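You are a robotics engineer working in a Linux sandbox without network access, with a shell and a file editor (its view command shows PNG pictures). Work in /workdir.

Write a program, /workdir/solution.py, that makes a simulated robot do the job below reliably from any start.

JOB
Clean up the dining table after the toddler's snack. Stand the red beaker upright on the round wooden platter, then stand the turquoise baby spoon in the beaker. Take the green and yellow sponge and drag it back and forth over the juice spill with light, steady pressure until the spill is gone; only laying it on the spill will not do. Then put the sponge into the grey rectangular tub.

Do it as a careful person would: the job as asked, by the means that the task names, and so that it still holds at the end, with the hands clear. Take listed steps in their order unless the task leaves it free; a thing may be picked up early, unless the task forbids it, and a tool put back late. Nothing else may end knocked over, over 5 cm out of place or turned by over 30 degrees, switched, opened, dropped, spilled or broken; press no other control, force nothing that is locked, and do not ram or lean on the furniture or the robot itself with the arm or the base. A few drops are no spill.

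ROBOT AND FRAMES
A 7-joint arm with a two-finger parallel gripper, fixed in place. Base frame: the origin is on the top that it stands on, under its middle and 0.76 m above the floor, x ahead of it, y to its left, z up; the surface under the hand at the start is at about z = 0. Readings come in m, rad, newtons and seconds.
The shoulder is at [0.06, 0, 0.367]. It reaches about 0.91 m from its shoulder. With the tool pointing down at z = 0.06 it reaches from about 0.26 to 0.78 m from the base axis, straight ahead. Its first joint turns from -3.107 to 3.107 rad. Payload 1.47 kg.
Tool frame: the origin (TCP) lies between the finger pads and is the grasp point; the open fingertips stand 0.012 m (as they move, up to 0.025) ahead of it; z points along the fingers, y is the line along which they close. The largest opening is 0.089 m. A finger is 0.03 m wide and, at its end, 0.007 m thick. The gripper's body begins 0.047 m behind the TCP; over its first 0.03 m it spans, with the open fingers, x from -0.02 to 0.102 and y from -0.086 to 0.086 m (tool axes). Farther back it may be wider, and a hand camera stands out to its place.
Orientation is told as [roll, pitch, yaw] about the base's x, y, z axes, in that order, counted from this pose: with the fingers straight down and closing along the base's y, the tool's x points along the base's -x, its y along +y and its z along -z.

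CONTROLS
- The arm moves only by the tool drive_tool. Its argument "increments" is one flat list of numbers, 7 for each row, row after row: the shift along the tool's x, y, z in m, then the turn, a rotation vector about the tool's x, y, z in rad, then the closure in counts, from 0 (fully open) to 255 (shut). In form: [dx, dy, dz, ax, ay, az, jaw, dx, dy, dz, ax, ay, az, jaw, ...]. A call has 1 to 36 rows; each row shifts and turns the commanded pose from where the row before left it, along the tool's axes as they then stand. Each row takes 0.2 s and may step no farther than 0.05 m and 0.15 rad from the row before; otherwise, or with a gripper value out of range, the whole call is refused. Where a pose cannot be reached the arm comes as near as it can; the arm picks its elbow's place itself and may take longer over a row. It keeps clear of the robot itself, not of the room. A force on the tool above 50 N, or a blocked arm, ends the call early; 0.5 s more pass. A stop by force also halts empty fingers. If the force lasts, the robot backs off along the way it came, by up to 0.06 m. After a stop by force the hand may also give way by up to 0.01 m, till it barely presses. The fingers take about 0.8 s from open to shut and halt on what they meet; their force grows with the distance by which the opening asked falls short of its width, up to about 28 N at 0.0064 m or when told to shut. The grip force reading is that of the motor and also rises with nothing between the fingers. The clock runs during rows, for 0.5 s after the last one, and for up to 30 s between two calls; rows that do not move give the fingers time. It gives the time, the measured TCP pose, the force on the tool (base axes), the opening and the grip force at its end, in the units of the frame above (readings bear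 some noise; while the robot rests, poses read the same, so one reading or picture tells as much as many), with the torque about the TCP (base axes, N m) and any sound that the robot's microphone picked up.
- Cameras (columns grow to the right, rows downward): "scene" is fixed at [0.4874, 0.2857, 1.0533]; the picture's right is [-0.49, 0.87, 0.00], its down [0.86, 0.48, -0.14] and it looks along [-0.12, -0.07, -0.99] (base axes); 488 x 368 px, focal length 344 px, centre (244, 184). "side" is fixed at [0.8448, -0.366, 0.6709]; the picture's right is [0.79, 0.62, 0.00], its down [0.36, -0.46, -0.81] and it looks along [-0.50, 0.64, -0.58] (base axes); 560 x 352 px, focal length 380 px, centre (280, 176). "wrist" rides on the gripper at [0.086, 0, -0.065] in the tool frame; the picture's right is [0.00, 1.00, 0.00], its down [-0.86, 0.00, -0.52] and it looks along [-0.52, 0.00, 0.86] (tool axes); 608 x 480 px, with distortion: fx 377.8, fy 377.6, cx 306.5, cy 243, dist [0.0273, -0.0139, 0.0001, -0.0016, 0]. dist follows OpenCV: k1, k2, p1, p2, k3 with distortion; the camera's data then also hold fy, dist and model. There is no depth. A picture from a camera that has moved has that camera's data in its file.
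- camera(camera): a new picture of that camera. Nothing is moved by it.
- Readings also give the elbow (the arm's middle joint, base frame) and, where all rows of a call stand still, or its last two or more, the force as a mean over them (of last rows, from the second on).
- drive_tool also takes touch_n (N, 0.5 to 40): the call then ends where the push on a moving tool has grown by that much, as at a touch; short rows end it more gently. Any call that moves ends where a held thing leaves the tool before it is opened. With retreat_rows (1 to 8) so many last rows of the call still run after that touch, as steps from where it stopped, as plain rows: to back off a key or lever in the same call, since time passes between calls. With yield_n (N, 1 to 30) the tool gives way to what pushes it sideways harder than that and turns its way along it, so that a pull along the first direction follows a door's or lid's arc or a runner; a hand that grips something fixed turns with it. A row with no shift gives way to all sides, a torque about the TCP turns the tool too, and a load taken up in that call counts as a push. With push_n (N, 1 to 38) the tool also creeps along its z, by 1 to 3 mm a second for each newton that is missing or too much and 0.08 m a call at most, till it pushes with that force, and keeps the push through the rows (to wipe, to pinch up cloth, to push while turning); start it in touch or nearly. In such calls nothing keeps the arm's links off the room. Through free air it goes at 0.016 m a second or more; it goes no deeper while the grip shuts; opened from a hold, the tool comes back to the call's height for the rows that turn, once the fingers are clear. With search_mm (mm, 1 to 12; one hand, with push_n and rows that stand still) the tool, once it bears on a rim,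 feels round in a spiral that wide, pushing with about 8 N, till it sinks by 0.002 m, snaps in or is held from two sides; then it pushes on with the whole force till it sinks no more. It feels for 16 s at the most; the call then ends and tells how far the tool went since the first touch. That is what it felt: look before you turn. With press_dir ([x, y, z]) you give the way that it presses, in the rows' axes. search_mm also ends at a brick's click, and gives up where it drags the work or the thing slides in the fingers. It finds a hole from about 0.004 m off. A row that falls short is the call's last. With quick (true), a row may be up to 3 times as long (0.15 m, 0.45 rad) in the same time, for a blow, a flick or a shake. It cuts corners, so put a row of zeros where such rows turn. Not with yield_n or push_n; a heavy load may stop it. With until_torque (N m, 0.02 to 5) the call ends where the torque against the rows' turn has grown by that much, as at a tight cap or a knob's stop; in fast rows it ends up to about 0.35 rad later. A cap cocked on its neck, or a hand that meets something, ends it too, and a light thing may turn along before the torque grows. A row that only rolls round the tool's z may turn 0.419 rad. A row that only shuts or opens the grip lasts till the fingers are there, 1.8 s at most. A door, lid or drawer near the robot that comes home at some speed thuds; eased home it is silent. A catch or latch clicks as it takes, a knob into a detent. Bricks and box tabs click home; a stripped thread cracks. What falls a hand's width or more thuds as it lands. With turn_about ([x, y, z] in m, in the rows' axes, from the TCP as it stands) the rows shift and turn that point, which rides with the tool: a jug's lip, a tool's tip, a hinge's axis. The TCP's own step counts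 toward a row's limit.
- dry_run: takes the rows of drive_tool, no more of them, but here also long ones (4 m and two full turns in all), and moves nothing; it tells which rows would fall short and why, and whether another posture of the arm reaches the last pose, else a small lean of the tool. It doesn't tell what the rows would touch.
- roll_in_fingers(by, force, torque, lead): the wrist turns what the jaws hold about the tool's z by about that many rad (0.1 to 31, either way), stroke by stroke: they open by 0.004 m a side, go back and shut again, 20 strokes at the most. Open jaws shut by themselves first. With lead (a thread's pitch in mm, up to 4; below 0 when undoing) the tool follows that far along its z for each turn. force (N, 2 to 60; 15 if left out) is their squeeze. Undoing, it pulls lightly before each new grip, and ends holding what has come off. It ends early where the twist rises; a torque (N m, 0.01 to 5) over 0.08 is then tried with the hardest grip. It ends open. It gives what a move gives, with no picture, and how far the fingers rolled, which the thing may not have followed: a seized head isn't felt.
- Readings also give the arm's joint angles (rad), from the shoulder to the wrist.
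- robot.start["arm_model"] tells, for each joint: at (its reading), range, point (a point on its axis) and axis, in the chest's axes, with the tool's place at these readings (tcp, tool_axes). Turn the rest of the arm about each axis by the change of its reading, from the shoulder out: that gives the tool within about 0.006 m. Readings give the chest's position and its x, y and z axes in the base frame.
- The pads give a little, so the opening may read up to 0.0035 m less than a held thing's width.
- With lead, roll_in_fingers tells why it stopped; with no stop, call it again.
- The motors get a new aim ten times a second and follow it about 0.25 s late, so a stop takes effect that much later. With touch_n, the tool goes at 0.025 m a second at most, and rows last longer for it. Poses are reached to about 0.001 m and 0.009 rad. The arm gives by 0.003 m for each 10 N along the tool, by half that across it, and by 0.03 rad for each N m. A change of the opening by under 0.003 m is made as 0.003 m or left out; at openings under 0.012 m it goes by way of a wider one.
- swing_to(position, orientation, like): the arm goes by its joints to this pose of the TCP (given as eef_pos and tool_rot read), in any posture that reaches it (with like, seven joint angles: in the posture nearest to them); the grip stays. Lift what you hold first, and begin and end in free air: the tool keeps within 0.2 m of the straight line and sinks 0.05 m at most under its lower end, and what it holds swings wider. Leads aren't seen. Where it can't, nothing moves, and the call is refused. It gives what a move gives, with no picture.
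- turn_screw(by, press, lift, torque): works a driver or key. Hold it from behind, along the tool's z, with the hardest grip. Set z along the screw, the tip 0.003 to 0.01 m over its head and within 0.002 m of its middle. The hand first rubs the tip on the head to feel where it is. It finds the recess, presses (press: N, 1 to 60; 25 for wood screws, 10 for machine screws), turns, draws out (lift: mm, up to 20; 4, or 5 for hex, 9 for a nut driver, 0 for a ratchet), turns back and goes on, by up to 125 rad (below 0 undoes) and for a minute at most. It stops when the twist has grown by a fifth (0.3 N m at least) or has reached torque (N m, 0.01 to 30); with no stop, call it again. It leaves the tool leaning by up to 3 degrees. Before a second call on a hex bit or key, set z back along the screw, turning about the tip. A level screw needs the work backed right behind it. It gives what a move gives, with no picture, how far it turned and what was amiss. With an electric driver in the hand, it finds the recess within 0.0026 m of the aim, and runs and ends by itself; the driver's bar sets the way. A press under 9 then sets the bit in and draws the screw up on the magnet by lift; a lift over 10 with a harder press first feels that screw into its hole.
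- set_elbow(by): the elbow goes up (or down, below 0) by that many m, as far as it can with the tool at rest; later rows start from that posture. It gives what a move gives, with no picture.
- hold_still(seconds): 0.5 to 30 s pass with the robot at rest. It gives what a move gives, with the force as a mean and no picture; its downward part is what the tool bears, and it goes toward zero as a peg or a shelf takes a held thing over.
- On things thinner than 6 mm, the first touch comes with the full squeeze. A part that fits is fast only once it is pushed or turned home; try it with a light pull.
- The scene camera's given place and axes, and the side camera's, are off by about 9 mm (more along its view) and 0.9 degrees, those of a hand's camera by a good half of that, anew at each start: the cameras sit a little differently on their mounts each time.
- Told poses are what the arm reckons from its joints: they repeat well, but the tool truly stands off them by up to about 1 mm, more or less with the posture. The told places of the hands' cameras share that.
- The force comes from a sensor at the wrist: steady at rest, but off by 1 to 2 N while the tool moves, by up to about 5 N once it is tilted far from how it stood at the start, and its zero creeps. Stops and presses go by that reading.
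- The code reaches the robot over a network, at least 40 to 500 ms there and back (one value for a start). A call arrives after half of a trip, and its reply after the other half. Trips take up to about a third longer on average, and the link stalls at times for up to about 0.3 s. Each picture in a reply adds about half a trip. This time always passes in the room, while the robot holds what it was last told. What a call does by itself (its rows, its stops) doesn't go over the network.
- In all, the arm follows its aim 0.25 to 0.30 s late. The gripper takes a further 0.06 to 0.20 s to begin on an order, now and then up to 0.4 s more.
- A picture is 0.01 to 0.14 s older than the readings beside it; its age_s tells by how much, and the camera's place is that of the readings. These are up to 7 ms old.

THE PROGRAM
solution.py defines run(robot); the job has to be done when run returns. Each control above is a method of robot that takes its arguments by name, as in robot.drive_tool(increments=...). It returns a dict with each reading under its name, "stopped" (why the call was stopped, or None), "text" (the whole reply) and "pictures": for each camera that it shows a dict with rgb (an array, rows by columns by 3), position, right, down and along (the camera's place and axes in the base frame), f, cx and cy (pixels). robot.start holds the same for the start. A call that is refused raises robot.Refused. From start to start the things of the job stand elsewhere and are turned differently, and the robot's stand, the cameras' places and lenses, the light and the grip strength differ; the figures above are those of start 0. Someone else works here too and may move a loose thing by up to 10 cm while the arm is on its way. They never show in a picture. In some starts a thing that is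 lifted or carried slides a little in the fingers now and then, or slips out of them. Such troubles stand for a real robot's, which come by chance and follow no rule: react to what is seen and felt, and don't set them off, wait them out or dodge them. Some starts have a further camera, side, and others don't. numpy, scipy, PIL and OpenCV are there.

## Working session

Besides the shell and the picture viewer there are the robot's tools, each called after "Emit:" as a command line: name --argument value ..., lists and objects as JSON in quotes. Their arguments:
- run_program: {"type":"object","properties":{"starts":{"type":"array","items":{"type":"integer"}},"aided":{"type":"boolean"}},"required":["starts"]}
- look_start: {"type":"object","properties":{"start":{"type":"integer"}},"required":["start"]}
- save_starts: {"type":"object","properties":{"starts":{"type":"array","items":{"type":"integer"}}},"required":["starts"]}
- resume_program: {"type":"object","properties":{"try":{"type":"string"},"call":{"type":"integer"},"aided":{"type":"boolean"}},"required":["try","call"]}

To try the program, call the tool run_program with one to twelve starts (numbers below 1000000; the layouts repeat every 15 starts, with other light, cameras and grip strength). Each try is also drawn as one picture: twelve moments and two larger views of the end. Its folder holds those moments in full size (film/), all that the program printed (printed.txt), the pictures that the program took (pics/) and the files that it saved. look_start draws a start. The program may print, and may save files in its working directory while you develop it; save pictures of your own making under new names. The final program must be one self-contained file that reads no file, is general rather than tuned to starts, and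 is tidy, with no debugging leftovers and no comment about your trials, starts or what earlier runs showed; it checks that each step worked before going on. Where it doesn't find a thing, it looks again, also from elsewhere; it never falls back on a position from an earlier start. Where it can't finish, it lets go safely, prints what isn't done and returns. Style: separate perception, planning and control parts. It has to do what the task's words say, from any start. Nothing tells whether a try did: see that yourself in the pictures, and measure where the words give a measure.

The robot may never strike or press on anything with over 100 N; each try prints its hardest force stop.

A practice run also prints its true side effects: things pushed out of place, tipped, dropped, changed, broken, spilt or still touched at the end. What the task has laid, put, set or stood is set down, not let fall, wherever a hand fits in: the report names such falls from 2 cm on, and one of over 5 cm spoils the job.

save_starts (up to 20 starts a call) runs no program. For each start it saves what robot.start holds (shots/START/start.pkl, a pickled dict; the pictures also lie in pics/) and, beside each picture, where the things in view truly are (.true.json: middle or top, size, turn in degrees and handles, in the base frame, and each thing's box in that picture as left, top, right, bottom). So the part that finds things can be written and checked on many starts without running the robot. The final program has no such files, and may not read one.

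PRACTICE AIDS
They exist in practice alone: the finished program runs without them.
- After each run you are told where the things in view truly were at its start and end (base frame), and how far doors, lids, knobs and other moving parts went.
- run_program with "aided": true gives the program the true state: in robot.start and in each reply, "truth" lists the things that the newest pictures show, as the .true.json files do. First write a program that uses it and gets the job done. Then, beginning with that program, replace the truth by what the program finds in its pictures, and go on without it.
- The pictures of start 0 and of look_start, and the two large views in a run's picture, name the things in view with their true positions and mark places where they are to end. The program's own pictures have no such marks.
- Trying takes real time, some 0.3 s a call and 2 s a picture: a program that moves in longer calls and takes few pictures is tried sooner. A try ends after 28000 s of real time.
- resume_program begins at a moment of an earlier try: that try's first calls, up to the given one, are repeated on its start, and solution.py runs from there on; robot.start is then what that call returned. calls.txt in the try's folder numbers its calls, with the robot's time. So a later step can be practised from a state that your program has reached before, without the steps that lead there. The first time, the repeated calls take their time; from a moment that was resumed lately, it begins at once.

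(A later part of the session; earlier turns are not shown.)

```bash
cd /workdir && cat parts/30_plan.py parts/40_control.py
```

```text
# ======================================================================================
# Planning
# ======================================================================================

SHOULDER = ARM_AXIS + 0.367 * UP
UPPER_ARM, FOREARM, FOREARM_KINK = 0.298, 0.351, 0.2225
WRIST_LENGTH, WRIST_OFFSET = 0.247, 0.076
HAND_CAMERA, SIGHT_SLANT = np.array([0.086, 0.0, -0.065]), 0.41
ROBOT_BODY = [Sighting(Kind("robot", hull, None, FLAT), Pose(np.zeros(3), np.eye(3))) for hull in (
    lattice(PLATE_X, PLATE_Y, PLATE_Z),
    np.vstack([ring(0.09, 0.1, 12), ring(0.09, 0.45, 12)]) + ARM_AXIS,
    np.vstack([ring(0.04, 0.1, 12), ring(0.04, 0.6, 12)]) + [-0.1, 0.18, 0.0])]
EMPTY_CRUISE, LOADED_CRUISE = 0.165, 0.04


class Table:
    """What is known of the table: where the things and the spill were last seen."""

    def __init__(self):
        self.things = {}
        self.spill = None
        self.area = lattice((0.06, 0.3), (-0.1, 0.1))

    def note(self, sighting):
        """Records a thing; where the job's things stand, the arm has room to work."""
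        self.things[sighting.kind] = sighting
        points = np.vstack([self.area, sighting.points[:, :2]])
        self.area = points[ConvexHull(points).vertices]
        return sighting

    @property
    def middle(self):
        moments = cv2.moments(self.area.astype(np.float32))
        centre = np.array([moments["m10"], moments["m01"], 0.0]) / moments["m00"]
        return ARM_AXIS + level(bearing_of(centre)) * max(plan_distance(centre, ARM_AXIS), 0.4)

    def overhang(self, points):
        """How far these points stand out over parts of the room that are not known."""
        sides = ConvexHull(self.area).equations
        return float((np.atleast_2d(points)[:, :2] @ sides[:, :2].T + sides[:, 2]).max())

    def floor_at(self, point):
        platter = self.things.get(PLATTER)
        distance = plan_distance(point, platter.position) if platter else np.inf
        return float(np.interp(distance, (0.08, PLATTER_RADIUS), (PLATTER_FLOOR, PLATTER_HEIGHT),
                               right=0.0))

    def clearance(self, points, apart_from=()):
        """The least distance from these points to the robot's body and to the things."""
        others = [thing for kind, thing in self.things.items() if kind not in apart_from]
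        return min(float(thing.distances(points).min()) for thing in ROBOT_BODY + others)

    def search_spots(self):
        spots = self.middle + np.vstack([np.zeros(3), ring(0.2, 0.0, 5)])
        return [spot for spot in spots
                if plan_distance(spot, ARM_AXIS) > 0.2 and self.overhang(spot) < 0.1]

    def free_spot(self):
        """A dry, roomy spot of the table within easy reach."""
        def room(spot):
            space = min(self.clearance(spot + lattice([0.0], [0.0], (0.02, 0.08))), 0.15)
            wet = self.spill is not None and plan_distance(spot, self.spill.position) < 0.11
            cramped = ramp(plan_distance(spot, ARM_AXIS), 0.42, 0.2)
            return space - wet - 0.06 * cramped - max(self.overhang(spot) + 0.08, 0.0)

        steps = np.linspace(-0.2, 0.2, 17)
        spots = self.middle + lattice(steps, steps, [0.0])
        return max(spots, key=lambda spot: room(spot) - 0.02 * plan_distance(spot, spots.mean(0)))


@cache
def hand_points(width):
    """Points on the fingers, the gripper, its camera and the wrist, in the tool frame."""
    tip = finger_reach(width)
    depths = np.linspace(tip, -0.06, 8)
    bulges = np.interp(-depths, [-tip, 0.01 - tip, 0.018, 0.06], [0.007, 0.013, 0.018, 0.042])
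    fingers = [lattice((-FINGER_HALF_WIDTH, FINGER_HALF_WIDTH), (y, -y), [z])
               for z, bulge in zip(depths, bulges) for y in (width / 2, width / 2 + bulge)]
    palm = lattice((-0.022, 0.022), np.linspace(-0.05, 0.05, 5), (-0.047, -0.08))
    camera = lattice((0.078, 0.113), (-0.014, 0.014), (-0.057, -0.092))
    plug = lattice([-0.055], (-0.02, 0.02), (-0.075, -0.1, -0.12))
    wrist = [ring(0.05, z, 10) for z in np.arange(-0.12, -0.33, -0.04)]
    return np.vstack([*fingers, palm, camera, plug, *wrist])


def attitude(pose):
    """The hand's twist about its own axis and its lean, both counted from the arm's bearing."""
    bearing, axis = bearing_of(pose.position), np.cross(-UP, pose.rotation[:, 2])
    size = np.linalg.norm(axis)
    lean = axis / max(size, 1e-9) * np.arctan2(size, -pose.rotation[2, 2])
    twist = wrap(azimuth_of(turn(-lean) @ pose.rotation[:, 0]) - bearing)
    return twist, turn(-UP * bearing) @ lean


def wrist_state(pose):
    """With the elbow up: the wrist's place from the shoulder, its downward bend and its roll."""
    fingers = pose.rotation[:, 2]
    forearm = flange = pose.apply([0.0, 0.0, -WRIST_LENGTH]) - SHOULDER
    for _ in range(3):
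        offset = forearm - fingers * (forearm @ fingers)
        wrist = flange - WRIST_OFFSET * offset / np.linalg.norm(offset)
        span, outward = np.linalg.norm(wrist), level(azimuth_of(wrist))
        corner = np.arccos(min((span ** 2 + FOREARM ** 2 - UPPER_ARM ** 2) / (2 * span * FOREARM), 1))
        slope = np.arcsin(wrist[2] / span) - corner - FOREARM_KINK
        forearm = outward * np.cos(slope) + UP * np.sin(slope)
    bend = slope - np.arctan2(fingers[2], fingers @ outward)
    twist = attitude(pose)[0]
    return wrist, bend, twist + wrap(azimuth_of(offset @ pose.rotation) - twist)


def strain(pose):
    """0 for a pose that is easy for the arm; about 1 where it is stretched or folded right up,
    where its wrist is so straight that it may flip over, or at the end of the last joint."""
    wrist, bend, roll = wrist_state(pose)
    return float(np.sum(np.square([
        ramp(np.linalg.norm(wrist), 0.615, 0.65), ramp(np.hypot(*wrist[:2]), 0.22, 0.1),
        min(ramp(bend, 0.35, -0.2), 1.0), ramp(abs(roll), 2.6, 3.2)])))


@dataclass
class Plan:
    """Poses of the tool to go through in turn, and a cost for how little they are liked."""
    poses: list
    cost: float = 0.0

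    def following(self, before, after):
        """The same plan for a thing that was seen anew."""
        change = after.pose @ before.pose.inverse()
        return Plan([change @ pose for pose in self.poses], self.cost)


class Planner:
    """Ranks plans and lays out routes for the hand as it stands, with what it holds."""

    def __init__(self, table, pose, twist, width, held):
        self.table, self.pose, self.held = table, pose, held
        self.twist = twist + wrap(attitude(pose)[0] - twist)
        self.hand = hand_points(round(width, 3))
        self.body = np.vstack([self.hand, held.points]) if held else self.hand

    def rank(self, plans, touching=()):
        """The plans that keep clear of everything, best first.

        Only the fingers and what they hold may meet the kinds named in `touching`.
        """
        behind = self.hand[:, 2] < -0.03
        front, back = np.vstack([self.hand[~behind], self.body[len(self.hand):]]), self.hand[behind]
        rated = []
        for plan in plans:
            fingers, rest = (np.vstack([pose.apply(part) for pose in plan.poses])
                             for part in (front, back))
            gap = min(self.table.clearance(fingers, touching), self.table.clearance(rest),
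                      rest[:, 2].min())
            if gap > 0.002:
                cost = (plan.cost + max(strain(pose) for pose in plan.poses)
                        + ramp(gap, 0.025, 0.0) ** 2 + ramp(self.table.overhang(rest), 0.0, 0.15) ** 2
                        + 0.03 * abs(attitude(plan.poses[0])[0] - self.twist))
                rated.append(Plan(plan.poses, cost))
        return sorted(rated, key=lambda plan: plan.cost)

    def route(self, goal):
        """Up, across at a height that clears everything, round the robot's base, and down."""
        start = self.pose
        lean, (last_twist, last_lean) = attitude(start)[1], attitude(goal)
        nearest = min(0.33, *(plan_distance(end.position, ARM_AXIS) for end in (start, goal)))
        way = []
        for share in np.linspace(0.0, 1.0, 2 + int(start.gap(goal)[0] / 0.06)
                                 + int(abs(last_twist - self.twist) / 0.7)):
            point = start.towards(goal, share).position
            bearing = bearing_of(point)
            spot = ARM_AXIS + level(bearing) * max(plan_distance(point, ARM_AXIS), nearest)
            leaning = turn(turn(UP * bearing) @ (lean + share * (last_lean - lean)))
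            heading = bearing + self.twist + share * (last_twist - self.twist)
            way.append(Pose(at_height(spot, point[2]), leaning @ hand_rotation(heading)))
        lowest = [pose.apply(self.body)[:, 2].min() for pose in way]
        for height in np.arange(LOADED_CRUISE if self.held else EMPTY_CRUISE, 0.22, 0.015):
            raised = [pose.shifted(UP * max(height - low, 0.0)) for pose, low in zip(way, lowest)]
            between = [a.towards(b, share) for a, b in itertools.pairwise(raised)
                       for share in (0.17, 0.5, 0.83)]
            if self.table.clearance(np.vstack([pose.apply(self.body) for pose in between])) > 0.014:
                break
        return raised + [goal]


HEADINGS = np.radians(np.arange(0, 360, 15))
SpongeGrip = namedtuple("SpongeGrip", "along pitch importance")
MIDDLE_GRIP, END_GRIP = SpongeGrip(0.0, 0.25, 1.0), SpongeGrip(-0.028, 0.85, 5.0)


def look_pose(target, twist, pitch, distance):
    """The pose from which the hand camera sees the target clear of the fingers."""
    sight = turn([0.0, -SIGHT_SLANT, 0.0]) @ UP
    rotation = hand_rotation(bearing_of(target) + twist, pitch)
    return pose_with(HAND_CAMERA + distance * sight, target, rotation)


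def calibration_poses(middle):
    """Overlapping looks at the cloth, turned and shifted against each other."""
    outward, sideways = level(bearing_of(middle)), level(bearing_of(middle) + np.pi / 2)
    return [look_pose(middle + out * outward + side * sideways, twist, pitch, distance)
            for out, side, twist, pitch, distance in (
                (0.0, 0.05, -0.7, 0.1, 0.34), (0.06, 0.04, 0.0, 0.3, 0.36),
                (0.04, -0.05, 0.0, 0.2, 0.33), (0.0, -0.04, 0.7, 0.1, 0.34),
                (-0.03, 0.0, 0.0, 0.0, 0.27))]


def look_plans(points, distance, view):
    """Looks from about straight above that show these points, with the camera of `view`."""
    clear = view.clear_area(0.008)
    for twist, pitch in lattice(np.linspace(-2.4, 2.4, 13), (0.0, 0.2, 0.4, 0.6, 0.8)):
        pose = look_pose(points.mean(axis=0), twist, pitch, distance)
        unseen = 1.0 - view.sample(clear, (view.tool @ pose.inverse()).apply(points)).mean()
        yield Plan([pose], 2.0 * unseen + 0.7 * abs(pitch - SIGHT_SLANT))


def pick_plan(grasp, back, cost=0.0):
    """Hover, grasp, lift off and come away again."""
    hover = grasp.shifted(back)
    return Plan([hover, grasp, grasp.shifted(0.012 * UP + 0.1 * back), hover], cost)


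def beaker_grasps(beaker):
    """From above, just under the rim; a fallen one slanted so that it can be stood up."""
    if beaker.rest == "flat":
        point = beaker.pose.apply([0.0, 0.0, BEAKER_HEIGHT / 2 - 0.016])
        return [pick_plan(Pose(point, hand_rotation(heading, pitch)), 0.05 * UP, abs(pitch))
                for heading, pitch in lattice(HEADINGS, (0.0, 0.3, -0.3))]
    heading = azimuth_of(-beaker.pose.rotation[:, 2])
    point = beaker.pose.apply([0.0, 0.0, BEAKER_HEIGHT / 2 - 0.022])
    return [pick_plan(pose_with([0.0, 0.0, 0.005], point, hand_rotation(heading + skew, pitch)),
                      0.075 * UP, abs(skew) + abs(pitch - 0.95))
            for skew, pitch in lattice((0.0, -0.15, 0.15), (0.85, 0.95, 1.05))]


def spoon_grasps(spoon):
    """By the handle, slanted towards the bowl; where there is no room, anyhow from above."""
    corner = [-FINGER_HALF_WIDTH, 0.0, finger_reach(0.014)]
    slanted = lattice((-0.048, -0.035), (0.0, -0.15, 0.15), (0.62, 0.5, 0.8, 0.95))
    steep = lattice((-0.06, -0.03, 0.0, 0.02), (0.0, np.pi), (0.0, 0.3))
    for along, skew, pitch in np.vstack([slanted, steep]) if spoon.floor < 0.002 else steep:
        point = at_height(spoon.pose.apply([along, 0.0, 0.0]), spoon.floor)
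        grasp = pose_with(corner, point, hand_rotation(spoon.heading + skew, pitch))
        if pitch > 0.4:
            cost = 20 * (along + 0.048) + 3 * abs(skew) + abs(pitch - 0.62)
        else:
            cost = 1.5 + 10 * abs(along) + pitch
        yield pick_plan(grasp, 0.045 * UP, cost)


def points_ahead(spoon):
    """Whether the held spoon lies far enough along the fingers to be stood up."""
    return spoon.pose.rotation[2, 0] > 0.4


def sponge_grasps(sponge, wanted):
    """Across its width, as near to the wanted place and slant as the room allows."""
    half_length = np.ptp(sponge.points @ level(sponge.heading)) / 2
    pads = pad_centre(0.05)
    corners = lattice((-FINGER_HALF_WIDTH, FINGER_HALF_WIDTH), (-0.04, 0.04), [pads[2] + 0.008])
    tips_height = max(sponge.floor + 0.005, sponge.points[:, 2].max() - 0.03)
    for flip, along, pitch, (roll, skew) in itertools.product(
            (0.0, np.pi), (0.0, -0.014, -0.028, 0.014, 0.028), (-0.25, 0.0, 0.25, 0.55, 0.85),
            ((0.0, 0.0), (0.2, 0.0), (-0.2, 0.0), (0.0, 0.25), (0.0, -0.25))):
        if abs(along) > half_length - 0.015:
            continue
        forward = level(sponge.heading + flip)
        rotation = turn(roll * forward) @ hand_rotation(azimuth_of(forward) + skew, pitch)
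        grasp = pose_with(pads, sponge.position + along * forward, rotation)
        grasp = grasp.shifted(UP * (tips_height - grasp.apply(corners)[:, 2].min()))
        cost = (wanted.importance * (15 * abs(along - wanted.along) + 0.6 * abs(pitch - wanted.pitch))
                + 2.5 * abs(roll) + 1.5 * abs(skew))
        yield pick_plan(grasp, 0.045 * rotation[:, 2] / rotation[2, 2], cost)


def gripping_width(thing):
    """The opening to ask for: firm on the spoon, moderate on the beaker, squeezing the sponge."""
    if thing.kind is SPONGE:
        return 0.72 * np.ptp(thing.points @ level(thing.heading + np.pi / 2))
    return 0.059 if thing.kind is BEAKER else 0.0


def squared_up(held):
    """A thing's pose in the tool frame once the closing fingers have centred and aligned it."""
    rotation = held.pose.rotation
    if held.kind is not BEAKER or held.rest != "flat":
        across = rotation @ turn(held.kind.rests[held.rest])[1]
        rotation = turn(np.cross(across, [0.0, np.sign(across[1]), 0.0])) @ rotation
    pads = np.array([0.0, 0.0, 0.015])
    pose = pose_with(held.pose.inverse().apply(pads), pads, rotation)
    return replace(held, pose=Pose(pose.position * [1.0, 0.0, 1.0], rotation))


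def set_down_plans(held, spot, rest):
    """Hover and touch-down poses that leave the held thing resting on the spot."""
    for heading in HEADINGS:
        pose = held.kind.resting(rest, *spot[:2], heading, spot[2]) @ held.pose.inverse()
        yield Plan([pose.shifted(LOADED_CRUISE * UP), pose], 0.3 * (1.0 + pose.rotation[2, 2]))


def put_aside_plans(held, spot):
    """Like set_down_plans, but so that there is room to take the thing by its end next."""
    for plan in set_down_plans(held, spot, held.rest):
        heading = plan.poses[1].heading
        end = spot + END_GRIP.along * level(heading) + SPONGE_SIZE[2] / 2 * UP
        regrasp = pose_with(pad_centre(0.05), end, hand_rotation(heading, END_GRIP.pitch))
        yield Plan([*plan.poses, regrasp, regrasp @ Pose(-0.07 * UP, np.eye(3))], plan.cost)


def spoon_insertions(held, beaker):
    """Hover and end poses that stand the spoon on its bowl, leaning a little."""
    foot = at_height(beaker.position, beaker.floor + BEAKER_FLOOR)
    for heading, lean in lattice(HEADINGS, (0.3, 0.4)):
        rotation = turn(UP * heading) @ turn([0.0, np.pi / 2 - lean, 0.0])
        tip = foot + 0.03 * lean * level(heading)
        pose = pose_with(SPOON_TIP, tip, rotation) @ held.pose.inverse()
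        yield Plan([pose.shifted((BEAKER_HEIGHT + 0.02) * UP), pose], 3.0 * (lean - 0.3))


def wiping_plans(held, spots):
    """Hover, then the turning points of strokes to and fro that cover the spots."""
    pads = pad_centre(0.05)
    for heading in HEADINGS:
        flat = SPONGE.resting(held.rest, 0.0, 0.0, heading) @ held.pose.inverse()
        along, across = level(heading), level(heading + np.pi / 2)
        ends = (spots @ along).min(), (spots @ along).max()
        ends = np.mean(ends) + np.array([-1, 1, -1]) * max(np.ptp(ends) / 2, 0.03)
        left, right = (spots @ across).min(), (spots @ across).max()
        count = 1 + int((right - left) / 0.028)
        lanes = left + (right - left) * (np.arange(count) + 0.5) / count
        strokes = [flat.shifted(end * along + lane * across - at_height(flat.apply(pads), 0.0))
                   for lane in lanes for end in ends]
        yield Plan([strokes[0].shifted(LOADED_CRUISE * UP), *strokes], 0.02 * count)


def tub_plans(held, tub):
    """Hover and release poses: the sponge lengthwise, the opened fingers just over the rim."""
    outward, across = level(bearing_of(tub.position)), level(tub.heading + np.pi / 2)
    for flip, lean, pitch, shift in lattice((0.0, np.pi), np.linspace(0.0, 0.52, 5),
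                                            (-0.15, 0.0, 0.2), (0.0, -0.005, 0.005)):
        rotation = turn(lean * np.cross(outward, UP)) @ hand_rotation(tub.heading + flip, pitch)
        askew = wrap(2 * (azimuth_of(across) - azimuth_of(rotation[:, 1]))) / 2
        pose = pose_with(held.position, at_height(tub.position + shift * across, 0.0),
                         turn(UP * askew) @ rotation)
        pose = pose.shifted(UP * max(
            TUB_SIZE[2] + 0.003 - pose.apply(hand_points(RELEASE_OPENING))[:, 2].min(),
            TUB_WALL + 0.002 - held.placed(pose).floor))
        sponge = held.placed(pose)
        tight = ramp(np.abs((sponge.points - tub.position) @ across).max(), 0.036, 0.046)
        yield Plan([pose.shifted((TUB_SIZE[2] + 0.025 - sponge.floor) * UP), pose],
                   15.0 * sponge.position[2] + 0.3 * lean + 0.3 * tight)


# ======================================================================================
# Control
# ======================================================================================

FAST, CARRYING, SLOW, CREEPING = 0.04, 0.025, 0.005, 0.002
MOST_ROWS = 36


class Trouble(Exception):
    """Something went wrong that a new attempt may mend."""


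def tool_pose(readings):
    rotation = Rotation.from_euler("xyz", readings["tool_rot"]).as_matrix()
    return Pose(np.array(readings["eef_pos"], float), rotation @ FINGERS_DOWN)


class Arm:
    """Drives the robot and keeps its last readings."""

    def __init__(self, robot):
        self.robot, self.readings = robot, robot.start
        self.jaw = 0
        self.mount, self.white = np.zeros(6), None

    @property
    def pose(self):
        return tool_pose(self.readings)

    @property
    def width(self):
        return float(self.readings["width"])

    @property
    def grips_something(self):
        return self.readings["finger_force"] > 1.0 and self.width > 0.004

    @property
    def joints(self):
        return list(self.readings["joint angles"])

    @property
    def is_wound_up(self):
        """Whether the elbow has swung out or the wrist has flipped over."""
        return abs(self.joints[2]) > 0.9 or abs(self.joints[4]) > 2.0 or self.joints[5] < 0.0

    def _rows(self, poses, step, swing):
        rows, here = [], self.pose
        for goal in poses:
            distance, angle = here.gap(goal)
            count = int(np.ceil(max(distance / step, angle / swing, 1e-6)))
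            way = [here.towards(goal, share) for share in np.linspace(0.0, 1.0, count + 1)]
            steps = [a.inverse() @ b for a, b in itertools.pairwise(way)]
            rows += [[*move.position, *turn_vector(move.rotation), self.jaw] for move in steps]
            here = goal
        return np.array(rows)

    def _drive(self, rows, **options):
        for first in range(0, len(rows), MOST_ROWS):
            increments = np.ravel(rows[first:first + MOST_ROWS]).tolist()
            self.readings = self.robot.drive_tool(increments=increments, **options)
            if self.readings["stopped"] or any(key.startswith("out of") for key in self.readings):
                return False
        return True

    def can_reach(self, poses):
        rows = self._rows(poses, 1.0, 1.5)[:MOST_ROWS]
        return "would fall short" not in self.robot.dry_run(increments=rows.ravel().tolist())["text"]

    def move(self, poses, step=FAST, **options):
        """Goes through the poses on straight lines; tells whether it got to the end."""
        return self._drive(self._rows(poses, step, min(0.14, 4 * step)), **options)

    def feel(self, goal, force=3.0, step=SLOW):
        """Moves until the hand touches something; tells how far it then is from the goal."""
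        self.move([goal], step, touch_n=force)
        return self.pose.gap(goal)[0]

    def wipe(self, poses, force):
        """Goes through the poses at the present height, pressing down steadily."""
        pose = self.pose
        way = [Pose(at_height(goal.position, pose.position[2]), pose.rotation) for goal in poses]
        return self.move(way, 0.01, push_n=force, press_dir=(-pose.rotation[2]).tolist())

    def set_opening(self, width):
        jaw = int(round(np.clip(255 * (1 - width / FULL_OPENING), 0, 255)))
        if jaw != self.jaw:
            self.jaw = jaw
            self._drive([[0.0] * 6 + [jaw]] * 2)

    def rest(self, seconds):
        self.readings = self.robot.hold_still(seconds=seconds)

    def unwind(self):
        """Swings into the plain posture, elbow up and wrist bent down, at the same tool pose."""
        pose, joints = self.pose, self.joints
        like = [bearing_of(pose.position), 0, 0, joints[3], 0, abs(joints[5]), -attitude(pose)[0]]
        self.readings = self.robot.swing_to(position=self.readings["eef_pos"],
                                            orientation=self.readings["tool_rot"],
                                            like=[float(angle) for angle in like])

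    def look(self):
        picture = self.robot.camera(camera="wrist")["pictures"]["wrist"]
        view = View(picture, self.mount, self.white, self.pose, self.width)
        view.cover(PLATE_POINTS)
        return view

    def viewfinder(self):
        """The hand camera's geometry with open fingers, without taking a new picture."""
        start = self.robot.start
        return View(start["pictures"]["wrist"], self.mount, None, tool_pose(start), FULL_OPENING)

    def fixed_views(self, fresh=True):
        pictures = self.robot.start["pictures"]
        for name in sorted(set(pictures) - {"wrist"}):
            yield View((self.robot.camera(camera=name)["pictures"] if fresh else pictures)[name])
```

```bash
cd /workdir && cat parts/50_job.py; cat dev/hooks.py dev/faults.py dev/sc.py dev/ed.py dev/lg.sh dev/o.py dev/common.py
```

```text
# ======================================================================================
# The job
# ======================================================================================

ATTEMPTS = 7
WIPING_FORCE = 4.0


class Handler:
    """Finds, takes, carries and sets down things, by perception, planning and control."""

    def __init__(self, robot):
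        self.arm, self.table = Arm(robot), Table()
        self.held = None
        self.view = None

    # ---- moving ----

    @property
    def planner(self):
        return Planner(self.table, self.arm.pose, -self.arm.joints[6], self.arm.width, self.held)

    def move(self, poses, step=CARRYING):
        arrived = self.arm.move(poses, step)
        self.check_grip()
        if not arrived:
            raise Trouble("the arm was stopped on its way")

    def travel(self, goal):
        self.move(self.planner.route(goal), CARRYING if self.held else FAST)

    def start_best(self, plans, touching=()):
        """Goes to the first pose of the best plan that the arm can follow, and returns it."""
        if self.arm.is_wound_up and not self.held:
            self.go_to_middle()
        plans = list(plans)
        for _ in range(2):
            planner = self.planner
            for plan in planner.rank(plans, touching)[:16]:
                if self.arm.can_reach(planner.route(plan.poses[0]) + plan.poses[1:]):
                    self.travel(plan.poses[0])
                    return plan
            self.go_to_middle()
        raise Trouble("there is no clear way for the hand")

    def go_to_middle(self):
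        middle = self.table.middle
        self.travel(Pose(at_height(middle, 0.3), hand_rotation(bearing_of(middle))))
        with contextlib.suppress(self.arm.robot.Refused):
            self.arm.unwind()

    # ---- looking ----

    def check_grip(self):
        if self.held and not self.arm.grips_something:
            kind, spot = self.held.kind, self.arm.pose.apply(self.held.position)
            self.table.things[kind] = Sighting(kind, kind.resting("flat", *spot[:2], 0.0))
            self.held = None
            self.arm.rest(1.0)
            raise Trouble(f"the {kind.name} slipped out of the fingers")

    def look(self):
        self.view = self.arm.look()
        if self.held:
            self.view.cover(self.held.placed(self.view.tool).points)
        return self.view

    def look_at_hand(self):
        """Looks how the held thing sits in the fingers; tells how far it has slid.

        The beaker hangs upright by its rim however it slides, and is set down by touch.
        """
        self.check_grip()
        self.view, before = self.arm.look(), self.held
        seen = follow_in_hand(before, self.view, may_have_slid=before.kind is not BEAKER)
        if seen is None:
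            raise Trouble(f"the {before.kind.name} sat badly in the fingers")
        self.held = seen
        self.view.cover(seen.placed(self.view.tool).points)
        return before.offset(seen)

    def look_at(self, points, distance=0.28):
        self.start_best(look_plans(points, distance, self.arm.viewfinder()))
        self.arm.set_opening(FULL_OPENING)
        return self.look()

    def candidates(self, kind, views):
        found = [seen for view in views for seen in find(kind, view, self.table.floor_at)
                 if seen.score > 0.4 and self.table.overhang(seen.position) < 0.3]
        return sorted(found, key=lambda seen: max(self.table.overhang(seen.position), 0) - seen.score)

    def guesses(self, kind):
        """Where to look for a thing: where it was, where a fixed camera shows it, all over."""
        if kind in self.table.things:
            yield self.table.things[kind]
        yield from self.candidates(kind, self.arm.fixed_views())[:2]
        for spot in self.table.search_spots():
            yield Sighting(kind, kind.resting("flat", *spot[:2], 0.0))
        yield from self.candidates(kind, self.arm.fixed_views())[:1]

    def locate(self, kind):
        """Finds a thing and measures its pose from near by."""
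        distance = {PLATTER: 0.38, TUB: 0.26}.get(kind, 0.28)
        for guess in self.guesses(kind):
            for _ in range(2):
                found = self.candidates(kind, [self.look_at(guess.points, distance)])
                if not found:
                    break
                if found[0].score > 0.75 and plan_distance(found[0].position, guess.position) < 0.06:
                    return self.table.note(found[0])
                guess = found[0]
        raise Trouble(f"the {kind.name} is nowhere to be seen")

    def locate_spill(self):
        things = list(self.table.things.values())
        rough = (find_spill(view, self.table.middle, 0.45, things)
                 for fresh in (False, True) for view in self.arm.fixed_views(fresh))
        for spot in itertools.chain((spill.position for spill in rough if spill),
                                    self.table.search_spots()):
            for _ in range(2):
                spill = find_spill(self.look_at(spot + ring(0.07, 0.0)), spot, 0.2, things)
                if spill is None:
                    break
                if plan_distance(spill.position, spot) < 0.04:
                    return spill
                spot = spill.position
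        raise Trouble("the spill is nowhere to be seen")

    def confirm(self, thing, view, tolerance, way_out=None):
        """The thing as the view shows it, if it is still in its place; else leaves by `way_out`."""
        seen = follow(thing, view)
        if seen is None or thing.offset(seen) > tolerance:
            self.back_out(way_out, f"the {thing.kind.name} is not where it was")
        return seen

    # ---- handling ----

    def back_out(self, pose, reason):
        if pose:
            self.move([pose])
        raise Trouble(reason)

    def pick(self, kind, grasps):
        """Finds a thing, takes it and lifts it."""
        thing = self.locate(kind)
        self.arm.set_opening(0.034 if kind is SPOON else FULL_OPENING)
        plan = self.start_best(grasps(thing), (kind, PLATTER) if thing.floor > 0.002 else (kind,))
        seen = self.table.note(self.confirm(thing, self.look(), 0.015))
        hover, grasp, *way_out = plan.following(thing, seen).poses
        if self.arm.pose.gap(hover)[0] > 0.003:
            self.move([hover])
        above = grasp.shifted(0.008 * UP) if kind is SPOON else grasp
        if self.arm.feel(above) > (0.02 if kind is SPOON else 0.006):
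            self.back_out(hover, f"the fingers met something on their way to the {kind.name}")
        seen = self.confirm(seen, self.look(), 0.01, hover)
        if kind is SPOON:
            self.arm.feel(grasp.shifted(-0.012 * UP), 2.0, CREEPING)
            self.move([self.arm.pose.shifted(0.0005 * UP)])
        self.grip(seen, hover)
        self.move(way_out, 0.012)

    def grip(self, thing, hover):
        opening = self.arm.width
        self.arm.set_opening(gripping_width(thing))
        held = squared_up(thing.placed(self.arm.pose.inverse()))
        held = follow_in_hand(held, self.look(), may_have_slid=False)
        if held is None or held.score < 0.7 or not self.arm.grips_something:
            self.arm.set_opening(opening)
            self.back_out(hover, f"the fingers missed the {thing.kind.name}")
        self.held = held
        del self.table.things[thing.kind]

    def carry(self, plans, touching=()):
        """Like start_best, but plans anew until the held thing has come along without sliding."""
        for _ in range(4):
            plan = self.start_best(plans(self.held), touching)
            if self.look_at_hand() < 0.006:
                return plan.poses
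        raise Trouble(f"the {self.held.kind.name} keeps sliding in the fingers")

    def lower(self, hover, goal, slack=0.025):
        """Lowers the held thing until it touches, which has to be about at the goal."""
        if self.arm.feel(goal.shifted(slack * UP)) > 0.006:
            self.check_grip()
            self.back_out(hover, f"the {self.held.kind.name} met something on its way down")
        self.touch_down(goal, slack)

    def touch_down(self, goal, slack):
        """Creeps down to a touch; an early one is felt for twice, as it may be mere noise."""
        for _ in range(2):
            gap = self.arm.feel(goal.shifted(-slack * UP), 2.0, CREEPING)
            self.check_grip()
            if gap < slack + 0.005:
                return

    def let_go(self, opening, back):
        self.table.things[self.held.kind] = self.held.placed(self.arm.pose)
        self.held = None
        self.arm.set_opening(opening)
        self.move([self.arm.pose.shifted(back)], 0.015)

    def put_aside(self):
        """Sets what the hand holds, if anything, down on a free spot of the table."""
        if self.held is None:
            return
        goal = self.start_best(put_aside_plans(self.held, self.table.free_spot())).poses[1]
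        self.touch_down(goal, 0.03)
        self.let_go(FULL_OPENING, 0.06 * UP)


class Job(Handler):
    """The steps of the job; each checks its result and may be tried again."""

    def survey_table(self):
        views = list(self.arm.fixed_views(fresh=self.view is not None))
        for kind in (PLATTER, BEAKER, SPOON, SPONGE):
            found = [seen for view in views for seen in find_coloured(kind, view) if seen.score > 0.65]
            if found:
                self.table.note(max(found, key=lambda seen: seen.score))
        for tub in self.candidates(TUB, views)[:1]:
            self.table.note(tub)
        self.go_to_middle()
        looks = []
        for pose in calibration_poses(self.table.middle):
            self.travel(pose)
            self.arm.rest(0.5)
            looks.append(self.look())
        mount = calibrate_hand_camera(looks)
        if mount is None:
            raise Trouble("the hand camera's pictures of the cloth don't agree")
        self.arm.mount = mount
        self.arm.white = np.median([view.cloth_white() for view in looks], axis=0)

    def stands_on_platter(self, beaker):
        platter = self.table.things[PLATTER]
        return beaker.rest == "flat" and plan_distance(beaker.position, platter.position) < 0.05

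    def stand_beaker_on_platter(self):
        platter = self.locate(PLATTER)
        self.pick(BEAKER, beaker_grasps)
        spot = at_height(platter.position, PLATTER_FLOOR)
        hover, goal = self.carry(lambda held: set_down_plans(held, spot, "flat"), (PLATTER,))
        self.confirm(platter, self.view, 0.02)
        self.lower(hover, goal)
        self.let_go(FULL_OPENING, 0.06 * UP)
        beaker = self.locate(BEAKER)
        self.confirm(platter, self.view, 0.02)
        if not self.stands_on_platter(beaker):
            raise Trouble("the beaker doesn't stand in the middle of the platter")

    def stand_spoon_in_beaker(self):
        if not self.stands_on_platter(self.locate(BEAKER)):
            self.stand_beaker_on_platter()
        beaker = self.table.things[BEAKER]
        if spoon_stands_in(beaker, self.view):
            return
        self.pick(SPOON, spoon_grasps)
        if not points_ahead(self.held):
            raise Trouble("the spoon has to be taken anew where there is more room")
        hover, goal = self.carry(lambda held: spoon_insertions(held, beaker), (BEAKER, PLATTER))
        self.confirm(beaker, self.view, 0.012)
        self.lower(hover, goal, 0.015)
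        self.confirm(beaker, self.look(), 0.015, hover)
        self.let_go(0.04, -0.07 * self.arm.pose.rotation[:, 2])
        beaker = self.locate(BEAKER)
        if not (self.stands_on_platter(beaker) and spoon_stands_in(beaker, self.view)):
            raise Trouble("the spoon doesn't stand in the beaker")

    def wet_spots(self):
        """The spots of the spill that are still wet, seen with an empty hand."""
        spill = self.table.spill
        self.put_aside()
        for distance in (0.26, 0.36):
            spots = left_of_spill(spill, self.look_at(spill.spots[::7], distance))
            if spots is not None:
                return spots
        raise Trouble("the place of the spill can't be seen whole")

    def wipe_up_spill(self):
        if self.table.spill is None:
            self.locate(TUB)
            self.table.spill = self.locate_spill()
        spots = self.table.spill.spots
        for _ in range(3):
            self.pick(SPONGE, lambda sponge: sponge_grasps(sponge, MIDDLE_GRIP))
            hover, *strokes = self.carry(lambda held: wiping_plans(held, spots))
            self.lower(hover, strokes[0])
            self.arm.wipe(strokes, WIPING_FORCE)
            self.move([self.arm.pose.shifted(LOADED_CRUISE * UP)])
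            self.look_at_hand()
            spots = self.wet_spots()
            if len(spots) < 4:
                return
        raise Trouble("some juice is left")

    def put_sponge_in_tub(self):
        """Takes the sponge anew by its end, so that it reaches down to where no hand fits."""
        tub = self.locate(TUB)
        if sponge_lies_in(tub, self.view):
            return
        self.pick(SPONGE, lambda sponge: sponge_grasps(sponge, END_GRIP))
        hover, goal = self.carry(lambda held: tub_plans(held, tub), (TUB,))
        gap = self.arm.feel(goal, 2.0)
        self.check_grip()
        if gap > 0.012:
            self.back_out(hover, "the sponge met something on its way into the tub")
        if not looks_into(tub, self.look()):
            self.back_out(hover, "the tub is not where it was")
        self.let_go(RELEASE_OPENING, 0.07 * UP)
        if not sponge_lies_in(self.locate(TUB), self.view):
            raise Trouble("the sponge doesn't lie in the tub")

    def check_beaker_and_spoon(self):
        self.stand_spoon_in_beaker()

    def attempt(self, step, attempts=ATTEMPTS):
        """Tries a step until it works, each time beginning with an empty hand."""
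        for _ in range(attempts):
            try:
                self.put_aside()
                step()
                return True
            except (Trouble, self.arm.robot.Refused) as trouble:
                print(f"{step.__name__.replace('_', ' ')}: {trouble}")
        return False

    def do(self):
        steps = [self.survey_table, self.stand_beaker_on_platter, self.stand_spoon_in_beaker,
                 self.wipe_up_spill, self.put_sponge_in_tub, self.check_beaker_and_spoon]
        undone = list(itertools.dropwhile(self.attempt, steps))
        self.attempt(self.go_to_middle, 3)
        names = ", ".join(step.__name__.replace("_", " ") for step in undone)
        print(f"Not done: {names}." if undone else "The job is done.")


def run(robot):
    Job(robot).do()


# ---- dev hooks (not in the final program) ----
import pickle as _pk, time as _tm, traceback as _tb
_LOG=[]; _N=[0]; _T={}
def _log(*a):
    s=' '.join(str(np.round(x,4).tolist()) if isinstance(x,np.ndarray) else '%.4g'%x if isinstance(x,float) else str(x) for x in a)
    open('log.txt','a').write(s+'\n')
class _R:
    def __init__(s,r): s._r=r; s.start=r.start; s.Refused=r.Refused; s.n=0
    def __getattr__(s,name):
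        f=getattr(s._r,name)
        def g(**k):
            try: r=f(**k)
            except Exception as e: _log('   REFUSED',name,e); raise
            s.n+=1
            t=r.get('truth')
            if t:
                for x in (t['things'] if isinstance(t,dict) else t): _T[x['name']]=x
            if name=='dry_run':
                if 'would fall short' in r['text']: _log('  ',s.n,'dry',r['text'][:150])
            elif name!='camera':
                _log('  ',s.n,name[:5],len(k.get('increments',[]))//7,*[f'{a}={k[a]}' for a in ('touch_n','push_n') if a in k],'t',r['t'],r['eef_pos'],'F',r['contact_force'],'w',r['width'],r['finger_force'],'J3/7 %.1f %.1f %.1f %.1f'%tuple(r['joint angles'][i] for i in (2,4,5,6)),(r['stopped'] or '').replace('the force on the tool changed by as much as was asked','TOUCH').split('; the command')[0][:140],*[str((a,v))[:170] for a,v in r.items() if not a.startswith('stopped') and a not in ('t','eef_pos','tool_rot','contact_force','ft_torque','width','finger_force','joint angles','elbow','stopped','text','pictures','chest position','chest axes','truth') and 'mean' not in a and 'joints allow' not in a])
            elif k['camera']!='wrist': _log('  ',s.n,'camera',k['camera'])
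            return r
        return g
def _look(self):
    pic=self.robot.camera(camera='wrist')['pictures']['wrist']; _N[0]+=1
    _pk.dump({'pic':pic,'state':{k:v for k,v in self.readings.items() if k!='pictures'},'truth':dict(_T),'mount':self.mount,'white':self.white,
      'held':_J[0].held and (_J[0].held.kind.name,_J[0].held.pose.position,_J[0].held.pose.rotation,_J[0].held.rest),
      'things':{k.name:(t.pose.position,t.pose.rotation,t.rest) for k,t in _J[0].table.things.items()}},open('%02d_wrist.pkl'%_N[0],'wb'))
    h=_J[0].held; t=h and _T.get({'beaker':'red beaker','spoon':'baby spoon','sponge':'sponge'}[h.kind.name])
    _log('  ',self.robot.n,'PIC',_N[0],*(['true in hand',self.pose.inverse().apply(t['centre']),'tilt',t.get('tilt')] if t else []))
    v=View(pic,self.mount,self.white,self.pose,self.width); v.cover(PLATE_POINTS); return v
Arm.look=_look
def _d(x):
    if isinstance(x,Sighting): return '<%s %s %s rv%s s%.2f>'%(x.kind.name,x.rest,np.round(x.position,4).tolist(),np.round(np.degrees(Rotation.from_matrix(x.pose.rotation).as_euler('xyz'))).astype(int).tolist(),x.score)
    if isinstance(x,Plan): return '<plan c%.2f %s tw%.2f lean%s>'%(x.cost,np.round(x.poses[min(1,len(x.poses)-1)].position,3).tolist(),attitude(x.poses[0])[0],np.round(attitude(x.poses[0])[1][:2],2).tolist())
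    if isinstance(x,Spill): return '<spill %s n%d>'%(np.round(x.position,3).tolist(),len(x.spots))
    if isinstance(x,list): return [_d(y) for y in x[:2]]
    if isinstance(x,np.ndarray): return x if x.size<8 and x.ndim==1 else 'n%d'%len(x)
    return x
def _wrap(owner,name,enter=False):
    f=owner[name] if isinstance(owner,dict) else getattr(owner,name)
    def g(*a,**k):
        if enter: _log('>',name,*[x.name for x in a if isinstance(x,Kind)])
        t=_tm.process_time()
        try: r=f(*a,**k)
        except Trouble as e:
            if enter: _log('!',name,e)
            raise
        if not enter or r is not None: _log(' =',name,_d(r),'%.1fs'%(_tm.process_time()-t))
        return r
    g.__name__=name
    if isinstance(owner,dict): owner[name]=g
    else: setattr(owner,name,g)
for _n in ('follow','follow_in_hand','find','find_spill','left_of_spill','spoon_stands_in','sponge_lies_in','calibrate_hand_camera','squared_up'): _wrap(globals(),_n)
_wrap(Job,'start_best')
for _n in ('survey_table','stand_beaker_on_platter','stand_spoon_in_beaker','wipe_up_spill','put_sponge_in_tub','pick','locate','let_go','go_to_middle'): _wrap(Job,_n,True)
_J=[None]
Job.attempt.__defaults__=(4,)
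def run(robot):
    _J[0]=Job(_R(robot))
    try: _J[0].do()
    except Exception: _log(_tb.format_exc()); raise


# ---- dev fault injection ----
_KEYS={np.float64(0.5318): 30, np.float64(0.075): 31, np.float64(0.5969): 32, np.float64(0.4949): 33, np.float64(0.3508): 34, np.float64(0.3907): 35, np.float64(0.4752): 36, np.float64(0.3666): 37, np.float64(0.5459): 38, np.float64(0.6391): 39, np.float64(0.6886): 17, np.float64(0.2082): 20}

def _dump(job,spot,tilt,heading,height=0.04):
    """carry the held thing to spot, tilt it, open the fingers"""
    h=job.held; rot=hand_rotation(bearing_of(spot)+heading,tilt)
    pose=pose_with(h.position,at_height(spot,0),rot); pose=pose.shifted(UP*(height-h.placed(pose).floor))
    _log('FAULT',h.kind.name,spot,tilt)
    job.travel(pose); job.arm.set_opening(FULL_OPENING); job.check_grip()
def run(robot):
    job=_J[0]=Job(_R(robot)); n=_KEYS[round(robot.start['pictures']['scene']['position'][0],4)]
    th=job.table.things
    P=lambda k:th[k].position
    def toward(k,d,side=0):
        a=azimuth_of(job.table.middle-P(k)); return P(k)+d*level(a)+side*level(a+np.pi/2)
    kind,spot,tilt,heading,height=_SC[n]
    carry=Job.carry; armed=[True]
    def faulty(self,plans,touching=()):
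        if armed[0] and self.held.kind is kind:
            armed[0]=False; _dump(self,toward(*spot),tilt,heading,height)
        return carry(self,plans,touching)
    Job.carry=faulty
    steps={BEAKER:[job.stand_beaker_on_platter],SPOON:[job.stand_beaker_on_platter,job.stand_spoon_in_beaker],SPONGE:[job.put_sponge_in_tub]}[kind]
    try: print([job.attempt(s,5) for s in [job.survey_table,*steps,job.go_to_middle]])
    except Exception: _log(_tb.format_exc()); raise

_SC={30:(BEAKER,(PLATTER,0.24),0.9,1.5,0.04),31:(BEAKER,(PLATTER,0.24),0.9,-1.5,0.04),32:(BEAKER,(PLATTER,0.26),-0.8,0.0,0.04),
 33:(BEAKER,(PLATTER,0.135),0.0,0.5,0.045),34:(BEAKER,(PLATTER,0.11),0.0,0.5,0.045),35:(BEAKER,(PLATTER,0.0),0.9,1.5,0.045),
 36:(SPOON,(PLATTER,0.07),-0.3,1.5,0.1),37:(SPOON,(PLATTER,0.12),0.0,-1.0,0.08),38:(SPOON,(PLATTER,0.045),-0.5,0.5,0.11),39:(SPOON,(PLATTER,0.17),0.2,0.0,0.06),
 17:(SPONGE,(TUB,0.085),0.0,1.5,0.115),20:(SPONGE,(TUB,0.14),-0.5,0.0,0.03)}
import glob
def sub(a,b,n=1):
    hits=[f for f in glob.glob('/workdir/parts/*.py')+['/workdir/dev/hooks.py'] if a in open(f).read()]
    assert len(hits)==1,(hits,a)
    s=open(hits[0]).read(); assert n is None or s.count(a)==n,(s.count(a),a)
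    open(hits[0],'w').write(s.replace(a,b))
def block(start,end,new):
    hits=[f for f in glob.glob('/workdir/parts/*.py') if start in open(f).read()]
    assert len(hits)==1,(hits,start)
    s=open(hits[0]).read(); assert s.count(start)==1,start
    i=s.index(start); j=s.index(end,i+1) if end else len(s)
    open(hits[0],'w').write(s[:i]+new+s[j:])
#!/bin/bash
sed -n "/$2/,\$p" /workdir/runs/$1/log.txt | grep -v "= find \|^> locate" | sed 's/ J3\/7//; s/ [0-9.]*s$//; s/, /,/g; s/  */ /g' | grep -E "${4:-.}" | head -$3 | cut -c1-200
# o.py cols scale run:n:kind ...   overlay of believed things + clear area
import sys; sys.path.insert(0,'/workdir/dev')
from common import *
def ov(v,kinds,title):
    im=v.rgb.copy()
    if v.held: v.cover(v.held.placed(v.tool).points)
    c=v.clear_area()
    cv2.drawContours(im,cv2.findContours(c.astype(np.uint8),cv2.RETR_LIST,cv2.CHAIN_APPROX_NONE)[0],-1,(0,0,255),1)
    for k in kinds:
        t=v.things.get(k) or (v.held and v.held.kind is k and v.held.placed(v.tool))
        if t: cv2.drawContours(im,cv2.findContours(v.outline(t.points).astype(np.uint8),cv2.RETR_LIST,cv2.CHAIN_APPROX_NONE)[0],-1,(255,0,255),1)
    return lab(im,title)
if __name__=='__main__':
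    ims=[]
    for a in sys.argv[3:]:
        r,n,*k=a.split(':'); r=r if 'start' in r else r.replace('.','_start')
        ims.append(ov(lw(r,int(n)),[KINDS[x] for x in k],a))
    mont(ims,int(sys.argv[1]),'a',float(sys.argv[2]))
import sys,glob,pickle,json,time;sys.path.insert(0,'/workdir/dev')
from mont import *
src=''.join(open(f).read() for f in sorted(glob.glob('/workdir/parts/*.py')))
open('/workdir/dev/sol.py','w').write(src)
from sol import *
import sol
def toolpose(st): return Pose(np.array(st['eef_pos']),Rotation.from_euler('xyz',st['tool_rot']).as_matrix()@FINGERS_DOWN)
def lv(f,mount=np.zeros(6)):
    D=pickle.load(open(f,'rb'))
    if 'wrist' in f: v=View(D['pic'],mount,D.get('white'),toolpose(D['state']),D['state']['width']); v.cover(PLATE_POINTS)
    else: v=View(D['pic'])
    v.T=D['truth']; v.name=f.split('/')[-2][9:]+' '+f.split('/')[-1][:-4]; return v
RUNS=sorted(glob.glob('/workdir/runs/007_*'),key=lambda s:int(s.split('start')[1]))
np.set_printoptions(precision=1,suppress=True,linewidth=200)
KINDS={k.name:k for k in (BEAKER,PLATTER,SPOON,SPONGE,TUB)}
def lw(run,n):
    f=f'/workdir/runs/{run}/{n:02d}_wrist.pkl'; D=pickle.load(open(f,'rb')); v=lv(f,D['mount']); h=D['held']
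    if v.white is None and n>5: v.white=np.median([lv(f[:-12]+'%02d_wrist.pkl'%i).cloth_white() for i in (1,3,5)],axis=0)
    v.held=h and Sighting(KINDS[h[0]],Pose(h[1],h[2]),h[3]); v.state=D['state']
    v.things={KINDS[k]:Sighting(KINDS[k],Pose(t[0],t[1]),t[2]) for k,t in D['things'].items()}; return v
```

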